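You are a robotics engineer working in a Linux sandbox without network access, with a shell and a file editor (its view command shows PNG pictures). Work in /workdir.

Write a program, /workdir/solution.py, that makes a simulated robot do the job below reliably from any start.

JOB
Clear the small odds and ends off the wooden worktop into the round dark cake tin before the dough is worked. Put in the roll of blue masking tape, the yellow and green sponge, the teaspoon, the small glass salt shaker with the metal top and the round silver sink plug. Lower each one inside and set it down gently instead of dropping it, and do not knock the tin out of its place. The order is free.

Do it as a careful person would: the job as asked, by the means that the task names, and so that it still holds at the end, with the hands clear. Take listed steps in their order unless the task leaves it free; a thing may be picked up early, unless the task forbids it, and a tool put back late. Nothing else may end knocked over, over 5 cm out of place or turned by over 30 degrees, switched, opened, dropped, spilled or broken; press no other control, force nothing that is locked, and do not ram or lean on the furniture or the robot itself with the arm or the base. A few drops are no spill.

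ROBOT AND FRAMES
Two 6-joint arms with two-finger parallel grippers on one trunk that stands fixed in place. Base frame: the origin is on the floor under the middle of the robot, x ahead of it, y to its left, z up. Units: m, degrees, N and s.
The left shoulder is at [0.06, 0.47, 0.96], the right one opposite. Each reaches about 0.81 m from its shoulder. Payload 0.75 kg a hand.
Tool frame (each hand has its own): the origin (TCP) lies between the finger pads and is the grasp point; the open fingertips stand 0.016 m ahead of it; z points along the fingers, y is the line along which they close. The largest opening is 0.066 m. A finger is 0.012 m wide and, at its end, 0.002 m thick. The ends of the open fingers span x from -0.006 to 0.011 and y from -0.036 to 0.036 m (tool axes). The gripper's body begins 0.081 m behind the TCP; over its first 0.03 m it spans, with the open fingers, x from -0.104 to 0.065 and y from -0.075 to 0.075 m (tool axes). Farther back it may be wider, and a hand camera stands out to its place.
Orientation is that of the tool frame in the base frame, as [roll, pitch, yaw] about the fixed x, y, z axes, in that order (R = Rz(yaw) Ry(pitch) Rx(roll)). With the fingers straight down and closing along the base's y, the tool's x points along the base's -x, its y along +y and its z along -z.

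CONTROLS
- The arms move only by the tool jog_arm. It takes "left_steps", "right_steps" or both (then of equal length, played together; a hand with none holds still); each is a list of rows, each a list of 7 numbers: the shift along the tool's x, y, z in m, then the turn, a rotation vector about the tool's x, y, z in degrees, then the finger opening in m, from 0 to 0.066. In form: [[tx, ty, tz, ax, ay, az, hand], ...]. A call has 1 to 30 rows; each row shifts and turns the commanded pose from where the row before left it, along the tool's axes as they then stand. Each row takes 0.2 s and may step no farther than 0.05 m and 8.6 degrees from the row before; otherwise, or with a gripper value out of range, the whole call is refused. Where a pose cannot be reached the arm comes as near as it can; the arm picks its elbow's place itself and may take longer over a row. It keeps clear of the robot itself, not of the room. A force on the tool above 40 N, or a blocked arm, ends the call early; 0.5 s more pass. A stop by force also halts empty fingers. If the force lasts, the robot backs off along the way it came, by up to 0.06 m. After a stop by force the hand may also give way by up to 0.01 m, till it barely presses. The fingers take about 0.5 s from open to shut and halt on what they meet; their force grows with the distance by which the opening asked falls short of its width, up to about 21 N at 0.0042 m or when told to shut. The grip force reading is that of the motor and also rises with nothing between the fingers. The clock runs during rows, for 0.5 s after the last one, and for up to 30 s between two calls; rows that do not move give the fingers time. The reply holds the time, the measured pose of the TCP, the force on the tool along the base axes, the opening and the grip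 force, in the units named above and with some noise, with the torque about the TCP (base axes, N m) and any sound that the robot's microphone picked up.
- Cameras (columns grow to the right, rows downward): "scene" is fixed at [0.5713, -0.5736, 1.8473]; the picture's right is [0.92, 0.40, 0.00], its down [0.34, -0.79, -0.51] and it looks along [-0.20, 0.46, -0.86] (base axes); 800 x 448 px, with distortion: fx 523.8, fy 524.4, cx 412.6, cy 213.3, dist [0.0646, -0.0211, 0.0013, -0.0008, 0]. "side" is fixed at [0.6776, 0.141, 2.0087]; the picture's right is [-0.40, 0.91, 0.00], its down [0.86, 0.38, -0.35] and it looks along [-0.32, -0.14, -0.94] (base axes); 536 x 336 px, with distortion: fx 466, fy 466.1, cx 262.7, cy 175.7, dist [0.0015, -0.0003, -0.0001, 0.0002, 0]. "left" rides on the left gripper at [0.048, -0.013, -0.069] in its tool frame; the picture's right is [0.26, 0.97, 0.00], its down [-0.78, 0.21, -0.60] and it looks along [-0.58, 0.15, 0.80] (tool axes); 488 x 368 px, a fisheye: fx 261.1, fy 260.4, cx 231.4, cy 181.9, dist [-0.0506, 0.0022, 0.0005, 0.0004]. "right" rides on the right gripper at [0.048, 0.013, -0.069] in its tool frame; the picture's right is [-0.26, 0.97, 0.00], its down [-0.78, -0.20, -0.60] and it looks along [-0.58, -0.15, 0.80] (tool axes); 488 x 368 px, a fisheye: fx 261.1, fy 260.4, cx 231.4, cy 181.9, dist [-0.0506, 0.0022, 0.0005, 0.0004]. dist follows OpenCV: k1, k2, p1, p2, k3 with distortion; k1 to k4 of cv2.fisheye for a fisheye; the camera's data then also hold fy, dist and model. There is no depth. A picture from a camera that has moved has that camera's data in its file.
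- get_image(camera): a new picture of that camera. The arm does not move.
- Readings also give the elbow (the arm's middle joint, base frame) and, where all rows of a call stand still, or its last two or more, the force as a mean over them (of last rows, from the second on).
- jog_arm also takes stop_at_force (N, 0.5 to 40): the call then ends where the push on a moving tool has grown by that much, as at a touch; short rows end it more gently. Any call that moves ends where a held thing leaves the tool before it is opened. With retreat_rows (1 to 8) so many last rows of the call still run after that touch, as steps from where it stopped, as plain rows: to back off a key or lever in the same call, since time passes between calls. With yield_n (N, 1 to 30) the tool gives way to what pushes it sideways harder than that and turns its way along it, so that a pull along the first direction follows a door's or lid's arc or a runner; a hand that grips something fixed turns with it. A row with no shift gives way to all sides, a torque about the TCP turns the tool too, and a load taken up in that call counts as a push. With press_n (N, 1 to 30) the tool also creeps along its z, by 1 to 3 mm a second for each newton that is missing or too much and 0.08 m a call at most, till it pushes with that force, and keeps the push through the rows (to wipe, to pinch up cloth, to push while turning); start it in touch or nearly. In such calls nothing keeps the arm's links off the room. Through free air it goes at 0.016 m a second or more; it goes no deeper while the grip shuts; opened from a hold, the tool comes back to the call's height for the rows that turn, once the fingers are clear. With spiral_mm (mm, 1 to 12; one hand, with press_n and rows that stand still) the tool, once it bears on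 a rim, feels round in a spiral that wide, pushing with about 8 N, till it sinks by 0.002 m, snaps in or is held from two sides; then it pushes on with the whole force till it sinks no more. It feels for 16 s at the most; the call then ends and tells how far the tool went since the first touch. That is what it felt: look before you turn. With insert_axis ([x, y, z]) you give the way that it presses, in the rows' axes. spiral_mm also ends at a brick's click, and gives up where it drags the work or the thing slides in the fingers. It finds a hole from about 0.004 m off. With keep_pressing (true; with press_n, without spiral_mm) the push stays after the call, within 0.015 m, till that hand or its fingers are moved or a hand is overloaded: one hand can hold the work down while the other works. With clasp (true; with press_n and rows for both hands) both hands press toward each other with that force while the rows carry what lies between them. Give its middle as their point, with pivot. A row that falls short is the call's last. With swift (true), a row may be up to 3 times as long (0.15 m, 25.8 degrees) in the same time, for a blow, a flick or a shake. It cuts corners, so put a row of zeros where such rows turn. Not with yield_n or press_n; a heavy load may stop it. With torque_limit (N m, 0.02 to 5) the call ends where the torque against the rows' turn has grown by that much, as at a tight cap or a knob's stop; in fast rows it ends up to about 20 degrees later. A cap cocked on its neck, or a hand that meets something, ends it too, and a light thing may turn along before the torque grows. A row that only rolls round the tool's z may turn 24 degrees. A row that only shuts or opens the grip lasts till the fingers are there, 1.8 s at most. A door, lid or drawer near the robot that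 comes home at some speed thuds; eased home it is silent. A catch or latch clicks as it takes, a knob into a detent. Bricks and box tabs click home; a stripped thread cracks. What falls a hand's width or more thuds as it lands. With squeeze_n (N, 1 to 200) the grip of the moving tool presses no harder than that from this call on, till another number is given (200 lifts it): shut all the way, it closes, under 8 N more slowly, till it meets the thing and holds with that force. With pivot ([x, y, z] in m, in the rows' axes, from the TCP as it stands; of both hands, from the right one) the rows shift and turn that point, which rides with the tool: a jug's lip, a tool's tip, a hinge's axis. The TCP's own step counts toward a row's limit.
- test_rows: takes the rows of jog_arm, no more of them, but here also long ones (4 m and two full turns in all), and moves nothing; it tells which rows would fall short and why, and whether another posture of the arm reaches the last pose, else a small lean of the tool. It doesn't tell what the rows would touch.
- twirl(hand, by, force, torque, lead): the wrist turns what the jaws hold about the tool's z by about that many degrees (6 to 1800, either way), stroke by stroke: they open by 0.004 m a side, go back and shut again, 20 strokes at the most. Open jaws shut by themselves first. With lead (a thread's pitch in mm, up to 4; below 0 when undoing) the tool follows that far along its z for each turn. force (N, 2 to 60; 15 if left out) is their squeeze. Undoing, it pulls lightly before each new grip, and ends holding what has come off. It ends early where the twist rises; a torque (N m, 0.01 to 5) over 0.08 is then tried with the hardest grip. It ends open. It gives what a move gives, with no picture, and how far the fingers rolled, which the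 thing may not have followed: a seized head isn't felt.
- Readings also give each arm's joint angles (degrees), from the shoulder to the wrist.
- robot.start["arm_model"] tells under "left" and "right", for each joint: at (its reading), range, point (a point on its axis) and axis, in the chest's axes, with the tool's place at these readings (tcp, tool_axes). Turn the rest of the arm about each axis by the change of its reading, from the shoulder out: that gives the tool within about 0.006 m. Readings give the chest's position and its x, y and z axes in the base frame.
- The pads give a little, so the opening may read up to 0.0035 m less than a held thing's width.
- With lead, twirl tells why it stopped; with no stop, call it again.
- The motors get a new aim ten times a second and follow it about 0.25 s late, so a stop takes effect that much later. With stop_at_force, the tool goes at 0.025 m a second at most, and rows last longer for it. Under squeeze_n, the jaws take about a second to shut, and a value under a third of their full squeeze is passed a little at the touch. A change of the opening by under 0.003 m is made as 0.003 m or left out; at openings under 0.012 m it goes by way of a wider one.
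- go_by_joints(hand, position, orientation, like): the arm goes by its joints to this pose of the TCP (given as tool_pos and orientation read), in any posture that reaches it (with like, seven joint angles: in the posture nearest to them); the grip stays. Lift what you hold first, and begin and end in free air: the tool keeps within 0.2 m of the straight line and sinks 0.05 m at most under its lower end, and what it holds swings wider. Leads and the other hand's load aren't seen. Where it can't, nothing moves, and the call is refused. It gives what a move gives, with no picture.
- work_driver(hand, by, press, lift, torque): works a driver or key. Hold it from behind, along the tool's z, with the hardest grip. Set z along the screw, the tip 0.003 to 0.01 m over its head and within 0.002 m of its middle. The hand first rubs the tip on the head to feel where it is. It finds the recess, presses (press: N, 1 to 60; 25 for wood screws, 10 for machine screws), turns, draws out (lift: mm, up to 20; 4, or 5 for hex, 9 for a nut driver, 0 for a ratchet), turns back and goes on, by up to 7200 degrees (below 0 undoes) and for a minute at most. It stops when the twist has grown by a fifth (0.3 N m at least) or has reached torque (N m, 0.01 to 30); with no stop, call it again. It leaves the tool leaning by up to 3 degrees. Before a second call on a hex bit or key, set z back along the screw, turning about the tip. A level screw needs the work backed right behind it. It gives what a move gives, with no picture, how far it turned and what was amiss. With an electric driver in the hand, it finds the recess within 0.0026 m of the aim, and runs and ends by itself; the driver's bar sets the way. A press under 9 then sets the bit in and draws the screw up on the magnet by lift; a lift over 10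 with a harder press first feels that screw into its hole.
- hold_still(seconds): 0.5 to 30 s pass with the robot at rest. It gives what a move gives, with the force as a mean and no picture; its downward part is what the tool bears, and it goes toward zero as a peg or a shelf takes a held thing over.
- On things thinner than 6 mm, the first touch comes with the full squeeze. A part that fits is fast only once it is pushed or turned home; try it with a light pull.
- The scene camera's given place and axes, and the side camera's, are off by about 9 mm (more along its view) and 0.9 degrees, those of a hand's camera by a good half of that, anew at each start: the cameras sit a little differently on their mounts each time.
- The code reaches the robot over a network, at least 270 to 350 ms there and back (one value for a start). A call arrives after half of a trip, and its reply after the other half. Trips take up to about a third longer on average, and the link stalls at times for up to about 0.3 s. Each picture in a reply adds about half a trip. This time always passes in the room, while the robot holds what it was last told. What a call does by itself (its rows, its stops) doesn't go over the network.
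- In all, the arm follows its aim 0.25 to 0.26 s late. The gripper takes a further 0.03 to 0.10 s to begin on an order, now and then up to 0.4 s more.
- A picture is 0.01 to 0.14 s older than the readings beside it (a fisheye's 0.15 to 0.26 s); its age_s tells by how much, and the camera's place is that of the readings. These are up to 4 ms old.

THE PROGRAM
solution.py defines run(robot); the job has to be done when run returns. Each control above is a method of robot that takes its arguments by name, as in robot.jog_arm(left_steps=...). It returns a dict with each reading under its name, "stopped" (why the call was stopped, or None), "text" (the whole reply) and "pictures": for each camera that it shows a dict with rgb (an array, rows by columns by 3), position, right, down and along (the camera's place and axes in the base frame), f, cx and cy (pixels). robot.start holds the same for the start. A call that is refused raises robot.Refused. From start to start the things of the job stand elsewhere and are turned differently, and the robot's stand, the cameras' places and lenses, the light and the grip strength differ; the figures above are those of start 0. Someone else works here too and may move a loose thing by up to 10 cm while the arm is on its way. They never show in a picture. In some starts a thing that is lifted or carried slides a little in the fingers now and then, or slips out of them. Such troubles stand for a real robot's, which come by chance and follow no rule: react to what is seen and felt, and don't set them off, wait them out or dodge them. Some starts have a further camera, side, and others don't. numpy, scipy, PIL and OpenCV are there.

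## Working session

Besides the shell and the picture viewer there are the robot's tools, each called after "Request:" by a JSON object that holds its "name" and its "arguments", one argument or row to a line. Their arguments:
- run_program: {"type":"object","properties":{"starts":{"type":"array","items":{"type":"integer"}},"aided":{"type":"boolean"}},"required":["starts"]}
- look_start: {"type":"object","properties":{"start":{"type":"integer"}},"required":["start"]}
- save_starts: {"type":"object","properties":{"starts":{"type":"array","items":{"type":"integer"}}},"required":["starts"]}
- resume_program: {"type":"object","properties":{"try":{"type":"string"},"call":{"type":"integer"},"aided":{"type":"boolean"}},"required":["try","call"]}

Start 0 reads:
time: 0.0
left_tool_pos: [0.2533, 0.1422, 1.1838]
left_orientation: [179.5, -0.3, -180.0]
left_ft_force: [0.4, -0.7, 0.3]
left_torque: [-0.02, 0.01, -0.02]
left_gripper_width: 0.0659
left_gripper_force: 0.1
left_joint angles: [59.5, 11.5, 0.0, 50.4, 0.0, 118.8, 59.4]
left_elbow: [0.1198, 0.368, 1.2419]
right_tool_pos: [0.3005, -0.4699, 1.1583]
right_orientation: [-180.0, -0.4, 179.8]
right_ft_force: [-0.3, 0.2, -0.5]
right_torque: [0.01, -0.03, -0.04]
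right_gripper_width: 0.0659
right_gripper_force: 0.0
right_joint angles: [0.0, -19.2, 0.0, 90.8, 0.0, 108.9, 0.1]
right_elbow: [0.017, -0.4701, 1.2628]
chest position: [0.0001, -0.0001, 0.96]
chest axes: [[1.0, 0.0, 0.0], [0.0, 1.0, 0.0], [0.0, 0.0, 1.0]]
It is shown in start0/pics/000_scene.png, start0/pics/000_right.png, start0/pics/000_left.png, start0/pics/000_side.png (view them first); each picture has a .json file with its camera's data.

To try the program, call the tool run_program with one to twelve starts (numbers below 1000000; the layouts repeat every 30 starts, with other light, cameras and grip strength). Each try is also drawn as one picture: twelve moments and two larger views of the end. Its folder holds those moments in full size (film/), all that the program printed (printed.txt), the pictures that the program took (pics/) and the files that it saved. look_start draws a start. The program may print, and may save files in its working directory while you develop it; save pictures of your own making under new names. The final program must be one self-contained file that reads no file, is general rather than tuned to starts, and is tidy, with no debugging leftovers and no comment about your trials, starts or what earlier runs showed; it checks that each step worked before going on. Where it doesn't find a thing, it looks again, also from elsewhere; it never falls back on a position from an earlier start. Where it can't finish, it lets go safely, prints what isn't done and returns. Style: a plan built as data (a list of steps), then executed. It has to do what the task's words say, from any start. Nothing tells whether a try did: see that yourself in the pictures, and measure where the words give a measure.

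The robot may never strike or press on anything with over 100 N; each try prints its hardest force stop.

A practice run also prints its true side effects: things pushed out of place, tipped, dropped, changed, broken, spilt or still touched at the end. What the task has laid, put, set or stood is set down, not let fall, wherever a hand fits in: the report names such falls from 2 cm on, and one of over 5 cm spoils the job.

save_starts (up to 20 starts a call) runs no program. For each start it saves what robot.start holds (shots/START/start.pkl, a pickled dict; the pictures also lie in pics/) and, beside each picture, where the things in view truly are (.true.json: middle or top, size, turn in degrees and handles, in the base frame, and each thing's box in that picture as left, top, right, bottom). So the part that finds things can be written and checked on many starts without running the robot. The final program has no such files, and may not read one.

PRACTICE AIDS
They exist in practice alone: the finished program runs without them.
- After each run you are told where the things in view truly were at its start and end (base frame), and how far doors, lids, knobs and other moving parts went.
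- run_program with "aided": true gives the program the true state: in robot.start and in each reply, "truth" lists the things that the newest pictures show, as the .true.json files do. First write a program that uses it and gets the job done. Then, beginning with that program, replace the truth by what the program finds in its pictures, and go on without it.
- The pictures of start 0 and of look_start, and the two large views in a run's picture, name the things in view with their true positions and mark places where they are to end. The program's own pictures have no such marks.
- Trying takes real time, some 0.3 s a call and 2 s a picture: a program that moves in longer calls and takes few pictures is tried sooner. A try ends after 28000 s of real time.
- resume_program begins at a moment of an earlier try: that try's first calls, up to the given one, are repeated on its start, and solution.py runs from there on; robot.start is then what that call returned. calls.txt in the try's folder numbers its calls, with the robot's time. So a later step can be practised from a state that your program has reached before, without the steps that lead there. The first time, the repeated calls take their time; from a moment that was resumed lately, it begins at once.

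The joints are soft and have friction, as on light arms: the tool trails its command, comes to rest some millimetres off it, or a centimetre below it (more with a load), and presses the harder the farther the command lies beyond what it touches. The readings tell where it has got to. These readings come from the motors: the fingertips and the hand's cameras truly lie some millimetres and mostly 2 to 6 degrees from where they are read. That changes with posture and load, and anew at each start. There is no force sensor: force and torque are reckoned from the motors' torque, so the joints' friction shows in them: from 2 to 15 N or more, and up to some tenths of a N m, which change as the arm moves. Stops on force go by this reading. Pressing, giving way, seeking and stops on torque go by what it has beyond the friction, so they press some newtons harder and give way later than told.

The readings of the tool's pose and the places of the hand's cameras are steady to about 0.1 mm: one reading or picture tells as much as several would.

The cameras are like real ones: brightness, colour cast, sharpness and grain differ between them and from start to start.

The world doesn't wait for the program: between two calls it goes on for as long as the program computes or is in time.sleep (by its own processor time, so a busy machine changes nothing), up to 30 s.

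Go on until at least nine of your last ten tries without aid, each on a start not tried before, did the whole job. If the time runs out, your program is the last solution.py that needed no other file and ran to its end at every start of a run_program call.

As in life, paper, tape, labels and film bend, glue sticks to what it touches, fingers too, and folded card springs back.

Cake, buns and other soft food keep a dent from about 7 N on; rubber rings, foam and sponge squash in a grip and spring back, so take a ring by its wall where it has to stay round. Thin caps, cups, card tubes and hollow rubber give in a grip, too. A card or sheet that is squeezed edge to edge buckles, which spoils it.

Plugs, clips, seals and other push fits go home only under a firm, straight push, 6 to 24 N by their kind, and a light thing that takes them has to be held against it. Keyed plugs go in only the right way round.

```bash
cd /workdir; ls -laR . | head -50; cat start0/pics/*.json; nproc; python3 -c "import sys,cv2,numpy,scipy; print(sys.version, cv2.__version__, numpy.__version__, scipy.__version__)"; pip list 2>/dev/null
```

```text
.:
total 16
drwxr-xr-x  4 agent agent 4096 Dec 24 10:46 .
drwxr-xr-x 22 root  root  4096 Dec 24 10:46 ..
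drwxr-xr-x  2 agent agent 4096 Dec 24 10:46 pics
drwxr-xr-x  3 agent agent 4096 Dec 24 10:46 start0

./pics:
total 8
drwxr-xr-x 2 agent agent 4096 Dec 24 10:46 .
drwxr-xr-x 4 agent agent 4096 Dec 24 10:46 ..

./start0:
total 12
drwxr-xr-x 3 agent agent 4096 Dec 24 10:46 .
drwxr-xr-x 4 agent agent 4096 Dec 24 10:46 ..
drwxr-xr-x 2 agent agent 4096 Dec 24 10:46 pics

./start0/pics:
total 1372
drwxr-xr-x 2 agent agent   4096 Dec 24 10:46 .
drwxr-xr-x 3 agent agent   4096 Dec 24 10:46 ..
-rw-r--r-- 1 agent agent    273 Jan  1  1970 000_left.json
-rw-r--r-- 1 agent agent 274596 Jan  1  1970 000_left.png
-rw-r--r-- 1 agent agent    276 Jan  1  1970 000_right.json
-rw-r--r-- 1 agent agent 260868 Jan  1  1970 000_right.png
-rw-r--r-- 1 agent agent    277 Jan  1  1970 000_scene.json
-rw-r--r-- 1 agent agent 560450 Jan  1  1970 000_scene.png
-rw-r--r-- 1 agent agent    275 Jan  1  1970 000_side.json
-rw-r--r-- 1 agent agent 277656 Jan  1  1970 000_side.png
{"position": [0.2055, 0.129, 1.2535], "right": [-0.2552, 0.9669, 0.0112], "down": [0.7793, 0.1988, 0.5943], "along": [0.5723, 0.1605, -0.8042], "f": 261.1, "cx": 231.4, "cy": 181.9, "fy": 260.4, "dist": [-0.0506, 0.0022, 0.0005, 0.0004], "model": "fisheye", "age_s": 0.174}{"position": [0.2536, -0.4562, 1.228], "right": [0.2597, 0.9657, -0.0012], "down": [0.7797, -0.2089, 0.5902], "along": [0.5697, -0.1542, -0.8072], "f": 261.1, "cx": 231.4, "cy": 181.9, "fy": 260.4, "dist": [-0.0506, 0.0022, 0.0005, 0.0004], "model": "fisheye", "age_s": 0.235}{"position": [0.5713, -0.5736, 1.8473], "right": [0.9166, 0.3997, 0.0], "down": [0.3448, -0.7908, -0.5057], "along": [-0.2021, 0.4636, -0.8627], "f": 523.8, "cx": 412.6, "cy": 213.3, "fy": 524.4, "dist": [0.0646, -0.0211, 0.0013, -0.0008, 0], "model": "radial", "age_s": 0.033}{"position": [0.6776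, 0.141, 2.0087], "right": [-0.4036, 0.9149, 0.0], "down": [0.858, 0.3785, -0.3472], "along": [-0.3177, -0.1402, -0.9378], "f": 466.0, "cx": 262.7, "cy": 175.7, "fy": 466.1, "dist": [0.0015, -0.0003, -0.0001, 0.0002, 0], "model": "radial", "age_s": 0.036}2
3.13.15 (main, Aug  5 2026, 12:25:43) [GCC 15.3.0] 4.12.0 2.3.5 1.16.1
```

View /workdir/start0/pics/000_scene.png

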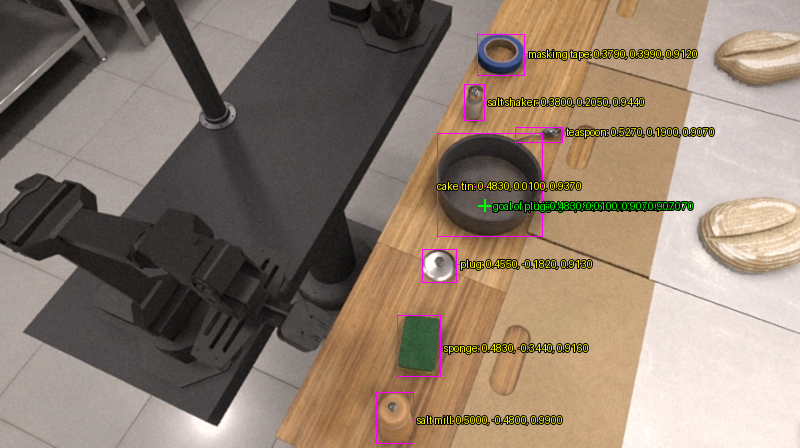

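View /workdir/start0/pics/000_right.png

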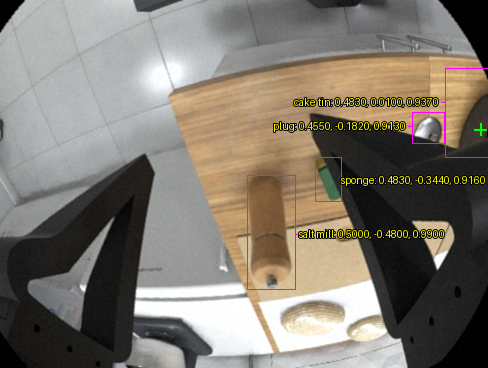

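View /workdir/start0/pics/000_left.png

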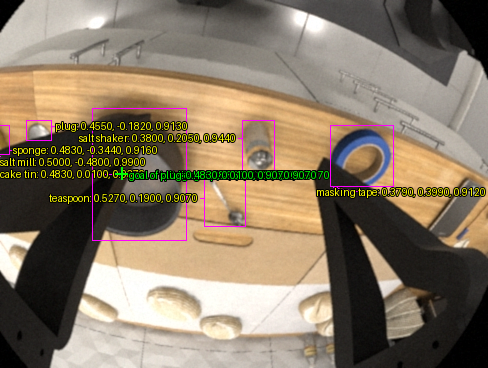

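View /workdir/start0/pics/000_side.png

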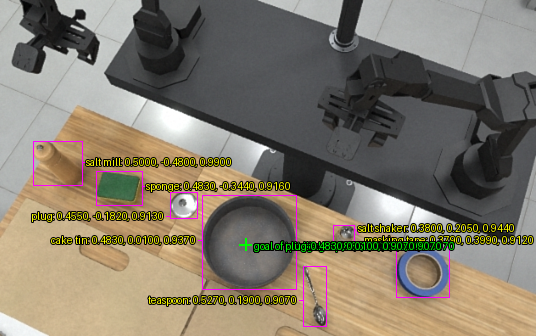

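Request:
{"name": "save_starts", "arguments": {
  "starts": [0,1,2,3,4,5,6,7,8,9,10,11,12,13,14,15,16,17,18,19]
}}

```text
shots/0: start.pkl, pics/000_scene.true.json, pics/000_right.true.json, pics/000_left.true.json, pics/000_side.true.json
shots/1: start.pkl, pics/000_scene.true.json, pics/000_right.true.json, pics/000_left.true.json, pics/000_side.true.json
shots/2: start.pkl, pics/000_scene.true.json, pics/000_right.true.json, pics/000_left.true.json, pics/000_side.true.json
shots/3: start.pkl, pics/000_scene.true.json, pics/000_right.true.json, pics/000_left.true.json, pics/000_side.true.json
shots/4: start.pkl, pics/000_scene.true.json, pics/000_right.true.json, pics/000_left.true.json, pics/000_side.true.json
shots/5: start.pkl, pics/000_scene.true.json, pics/000_right.true.json, pics/000_left.true.json, pics/000_side.true.json
shots/6: start.pkl, pics/000_scene.true.json, pics/000_right.true.json, pics/000_left.true.json, pics/000_side.true.json
shots/7: start.pkl, pics/000_scene.true.json, pics/000_right.true.json, pics/000_left.true.json, pics/000_side.true.json
shots/8: start.pkl, pics/000_scene.true.json, pics/000_right.true.json, pics/000_left.true.json, pics/000_side.true.json
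shots/9: start.pkl, pics/000_scene.true.json, pics/000_right.true.json, pics/000_left.true.json, pics/000_side.true.json
shots/10: start.pkl, pics/000_scene.true.json, pics/000_right.true.json, pics/000_left.true.json, pics/000_side.true.json
shots/11: start.pkl, pics/000_scene.true.json, pics/000_right.true.json, pics/000_left.true.json, pics/000_side.true.json
shots/12: start.pkl, pics/000_scene.true.json, pics/000_right.true.json, pics/000_left.true.json, pics/000_side.true.json
shots/13: start.pkl, pics/000_scene.true.json, pics/000_right.true.json, pics/000_left.true.json, pics/000_side.true.json
shots/14: start.pkl, pics/000_scene.true.json, pics/000_right.true.json, pics/000_left.true.json, pics/000_side.true.json
shots/15: start.pkl, pics/000_scene.true.json, pics/000_right.true.json, pics/000_left.true.json, pics/000_side.true.json
shots/16: start.pkl, pics/000_scene.true.json, pics/000_right.true.json, pics/000_left.true.json, pics/000_side.true.json
shots/17: start.pkl, pics/000_scene.true.json, pics/000_right.true.json, pics/000_left.true.json, pics/000_side.true.json
shots/18: start.pkl, pics/000_scene.true.json, pics/000_right.true.json, pics/000_left.true.json, pics/000_side.true.json
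shots/19: start.pkl, pics/000_scene.true.json, pics/000_right.true.json, pics/000_left.true.json, pics/000_side.true.json
```

```bash
cd /workdir; ls -la shots/0 shots/0/pics; cat shots/0/pics/000_scene.true.json; python3 -c "
import pickle,pprint
s=pickle.load(open('shots/0/start.pkl','rb'))
for k,v in s.items():
    if k=='pictures':
        for c,p in v.items(): print(c,{a:(b.shape if a=='rgb' else b) for a,b in p.items()})
    else: print(k,':');pprint.pprint(v,width=200)
"
```

```text
shots/0:
total 2648
drwxr-xr-x  3 agent agent    4096 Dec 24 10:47 .
drwxr-xr-x 22 agent agent    4096 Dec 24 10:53 ..
drwxr-xr-x  2 agent agent    4096 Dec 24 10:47 pics
-rw-r--r--  1 agent agent 2698466 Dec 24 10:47 start.pkl

shots/0/pics:
total 1408
drwxr-xr-x 2 agent agent   4096 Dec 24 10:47 .
drwxr-xr-x 3 agent agent   4096 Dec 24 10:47 ..
-rw-r--r-- 1 agent agent    273 Jan  1  1970 000_left.json
-rw-r--r-- 1 agent agent 277840 Jan  1  1970 000_left.png
-rw-r--r-- 1 agent agent   1306 Jan  1  1970 000_left.true.json
-rw-r--r-- 1 agent agent    276 Jan  1  1970 000_right.json
-rw-r--r-- 1 agent agent 268089 Jan  1  1970 000_right.png
-rw-r--r-- 1 agent agent   1223 Jan  1  1970 000_right.true.json
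-rw-r--r-- 1 agent agent    277 Jan  1  1970 000_scene.json
-rw-r--r-- 1 agent agent 574712 Jan  1  1970 000_scene.png
-rw-r--r-- 1 agent agent   1308 Jan  1  1970 000_scene.true.json
-rw-r--r-- 1 agent agent    275 Jan  1  1970 000_side.json
-rw-r--r-- 1 agent agent 272365 Jan  1  1970 000_side.png
-rw-r--r-- 1 agent agent   1308 Jan  1  1970 000_side.true.json
{"time_s": 0.0, "things": [{"name": "masking tape", "centre": [0.379, 0.399, 0.912], "size": [0.112, 0.112, 0.025], "yaw": -143.0, "tilt": 0, "foot_top_z": [0.9, 0.925], "box": [477, 34, 524, 75]}, {"name": "cake tin", "centre": [0.483, 0.01, 0.937], "size": [0.21, 0.207, 0.075], "yaw": -90.0, "tilt": 0, "foot_top_z": [0.9, 0.975], "box": [437, 133, 542, 236]}, {"name": "sponge", "centre": [0.483, -0.344, 0.916], "corners": [[0.524, -0.379, 0.903], [0.5, -0.293, 0.917], [0.442, -0.309, 0.903], [0.466, -0.395, 0.903]], "top_z": 0.932, "box": [397, 315, 440, 376]}, {"name": "teaspoon", "centre": [0.527, 0.19, 0.907], "size": [0.14, 0.029, 0.014], "yaw": 39.0, "tilt": 0, "foot_top_z": [0.9, 0.914], "handles": [[0.512, 0.178, 0.907]], "box": [515, 127, 562, 142]}, {"name": "salt shaker", "centre": [0.38, 0.205, 0.944], "size": [0.042, 0.042, 0.088], "yaw": -164.0, "tilt": 0, "foot_top_z": [0.9, 0.988], "box": [464, 84, 484, 120]}, {"name": "plug", "centre": [0.455, -0.182, 0.913], "size": [0.068, 0.068, 0.027], "yaw": -117.0, "tilt": 0, "foot_top_z": [0.9, 0.927], "handles": [[0.455, -0.182, 0.922]], "box": [422, 249, 456, 282]}, {"name": "salt mill", "centre": [0.5, -0.48, 0.99], "size": [0.056, 0.056, 0.18], "yaw": -90.0, "tilt": 0, "foot_top_z": [0.9, 1.08], "box": [376, 392, 413, 443]}]}stopped :
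None
text :
('time: 0.0\n'
 'left_tool_pos: [0.2533, 0.1422, 1.1838]\n'
 'left_orientation: [179.5, -0.3, -180.0]\n'
 'left_ft_force: [0.4, -0.7, 0.3]\n'
 'left_torque: [-0.02, 0.01, -0.02]\n'
 'left_gripper_width: 0.0659\n'
 'left_gripper_force: 0.1\n'
 'left_joint angles: [59.5, 11.5, 0.0, 50.4, 0.0, 118.8, 59.4]\n'
 'left_elbow: [0.1198, 0.368, 1.2419]\n'
 'right_tool_pos: [0.3005, -0.4699, 1.1583]\n'
 'right_orientation: [-180.0, -0.4, 179.8]\n'
 'right_ft_force: [-0.3, 0.2, -0.5]\n'
 'right_torque: [0.01, -0.03, -0.04]\n'
 'right_gripper_width: 0.0659\n'
 'right_gripper_force: 0.0\n'
 'right_joint angles: [0.0, -19.2, 0.0, 90.8, 0.0, 108.9, 0.1]\n'
 'right_elbow: [0.017, -0.4701, 1.2628]\n'
 'chest position: [0.0001, -0.0001, 0.96]\n'
 'chest axes: [[1.0, 0.0, 0.0], [0.0, 1.0, 0.0], [0.0, 0.0, 1.0]]')
time :
0.0
left_tool_pos :
[0.2533, 0.1422, 1.1838]
left_orientation :
[179.5, -0.3, -180.0]
left_ft_force :
[0.4, -0.7, 0.3]
left_torque :
[-0.02, 0.01, -0.02]
left_gripper_width :
0.0659
left_gripper_force :
0.1
left_joint angles :
[59.5, 11.5, 0.0, 50.4, 0.0, 118.8, 59.4]
left_elbow :
[0.1198, 0.368, 1.2419]
right_tool_pos :
[0.3005, -0.4699, 1.1583]
right_orientation :
[-180.0, -0.4, 179.8]
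right_ft_force :
[-0.3, 0.2, -0.5]
right_torque :
[0.01, -0.03, -0.04]
right_gripper_width :
0.0659
right_gripper_force :
0.0
right_joint angles :
[0.0, -19.2, 0.0, 90.8, 0.0, 108.9, 0.1]
right_elbow :
[0.017, -0.4701, 1.2628]
chest position :
[0.0001, -0.0001, 0.96]
chest axes :
[[1.0, 0.0, 0.0], [0.0, 1.0, 0.0], [0.0, 0.0, 1.0]]
scene {'position': array([ 0.5713, -0.5736,  1.8473]), 'right': array([0.9166, 0.3997, 0.    ]), 'down': array([ 0.3448, -0.7908, -0.5057]), 'along': array([-0.2021,  0.4636, -0.8627]), 'f': 523.8, 'cx': 412.6, 'cy': 213.3, 'fy': 524.4, 'dist': array([ 0.0646, -0.0211,  0.0013, -0.0008,  0.    ]), 'model': 'radial', 'age_s': 0.033, 'rgb': (448, 800, 3)}
right {'position': array([ 0.2536, -0.4562,  1.228 ]), 'right': array([ 0.2597,  0.9657, -0.0012]), 'down': array([ 0.7797, -0.2089,  0.5902]), 'along': array([ 0.5697, -0.1542, -0.8072]), 'f': 261.1, 'cx': 231.4, 'cy': 181.9, 'fy': 260.4, 'dist': array([-0.0506,  0.0022,  0.0005,  0.0004]), 'model': 'fisheye', 'age_s': 0.235, 'rgb': (368, 488, 3)}
left {'position': array([0.2055, 0.129 , 1.2535]), 'right': array([-0.2552,  0.9669,  0.0112]), 'down': array([0.7793, 0.1988, 0.5943]), 'along': array([ 0.5723,  0.1605, -0.8042]), 'f': 261.1, 'cx': 231.4, 'cy': 181.9, 'fy': 260.4, 'dist': array([-0.0506,  0.0022,  0.0005,  0.0004]), 'model': 'fisheye', 'age_s': 0.174, 'rgb': (368, 488, 3)}
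side {'position': array([0.6776, 0.141 , 2.0087]), 'right': array([-0.4036,  0.9149,  0.    ]), 'down': array([ 0.858 ,  0.3785, -0.3472]), 'along': array([-0.3177, -0.1402, -0.9378]), 'f': 466.0, 'cx': 262.7, 'cy': 175.7, 'fy': 466.1, 'dist': array([ 0.0015, -0.0003, -0.0001,  0.0002,  0.    ]), 'model': 'radial', 'age_s': 0.036, 'rgb': (336, 536, 3)}
arm_model :
{'left': {'at': [59.47, 11.49, 0.0, 50.37, 0.01, 118.78, 59.45],
          'axis': [[0.0, 0.0, -1.0], [0.8614, 0.5079, 0.0], [0.0, 0.0, 0.0], [0.8614, 0.5079, 0.0], [-0.4479, 0.7596, -0.4716], [0.8614, 0.5079, -0.0001], [0.0058, -0.0096, 0.9999]],
          'point': [[0.06, 0.47, -0.048], [0.06, 0.47, 0.0], [0.06, 0.47, 0.0], [0.12, 0.3683, 0.2821], [0.2096, 0.2164, 0.3765], [0.2544, 0.1404, 0.4236], [0.2537, 0.1414, 0.3189]],
          'range': [[-175.0, 175.0], [-104.0, 70.0], [0.0, 0.0], [2.0, 178.0], [-175.0, 175.0], [-105.0, 126.0], [-175.0, 175.0]],
          'slides': [False, False, False, False, False, False, False],
          'tcp': [0.2533, 0.1423, 0.2239],
          'tool_axes': [[-1.0, -0.0003, 0.005], [-0.0002, 1.0, 0.0096], [-0.005, 0.0096, -0.9999]]},
 'right': {'at': [0.03, -19.23, 0.0, 90.78, 0.0, 108.9, 0.14],
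           'axis': [[0.0, 0.0, 1.0], [-0.0004, 1.0, 0.0], [0.0, 0.0, 0.0], [-0.0004, 1.0, 0.0], [0.9486, 0.0004, 0.3166], [-0.0004, 1.0, 0.0], [-0.0078, 0.0, -1.0]],
           'point': [[0.06, -0.47, -0.0481], [0.06, -0.47, 0.0], [0.06, -0.47, 0.0], [0.0174, -0.47, 0.3029], [0.2071, -0.4699, 0.3662], [0.302, -0.4699, 0.3978], [0.3011, -0.4699, 0.2931]],
           'range': [[-175.0, 175.0], [-104.0, 70.0], [0.0, 0.0], [2.0, 178.0], [-175.0, 175.0], [-105.0, 126.0], [-175.0, 175.0]],
           'slides': [False, False, False, False, False, False, False],
           'tcp': [0.3005, -0.4699, 0.1981],
           'tool_axes': [[-1.0, 0.0028, 0.007], [0.0028, 1.0, 0.0], [-0.007, 0.0, -1.0]]}}
```

Request:
{"name": "save_starts", "arguments": {
  "starts": [20,21,22,23,24,25,26,27,28,29]
}}

```text
shots/20: start.pkl, pics/000_scene.true.json, pics/000_right.true.json, pics/000_left.true.json, pics/000_side.true.json
shots/21: start.pkl, pics/000_scene.true.json, pics/000_right.true.json, pics/000_left.true.json, pics/000_side.true.json
shots/22: start.pkl, pics/000_scene.true.json, pics/000_right.true.json, pics/000_left.true.json, pics/000_side.true.json
shots/23: start.pkl, pics/000_scene.true.json, pics/000_right.true.json, pics/000_left.true.json, pics/000_side.true.json
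shots/24: start.pkl, pics/000_scene.true.json, pics/000_right.true.json, pics/000_left.true.json, pics/000_side.true.json
shots/25: start.pkl, pics/000_scene.true.json, pics/000_right.true.json, pics/000_left.true.json, pics/000_side.true.json
shots/26: start.pkl, pics/000_scene.true.json, pics/000_right.true.json, pics/000_left.true.json, pics/000_side.true.json
shots/27: start.pkl, pics/000_scene.true.json, pics/000_right.true.json, pics/000_left.true.json, pics/000_side.true.json
shots/28: start.pkl, pics/000_scene.true.json, pics/000_right.true.json, pics/000_left.true.json, pics/000_side.true.json
shots/29: start.pkl, pics/000_scene.true.json, pics/000_right.true.json, pics/000_left.true.json, pics/000_side.true.json
```

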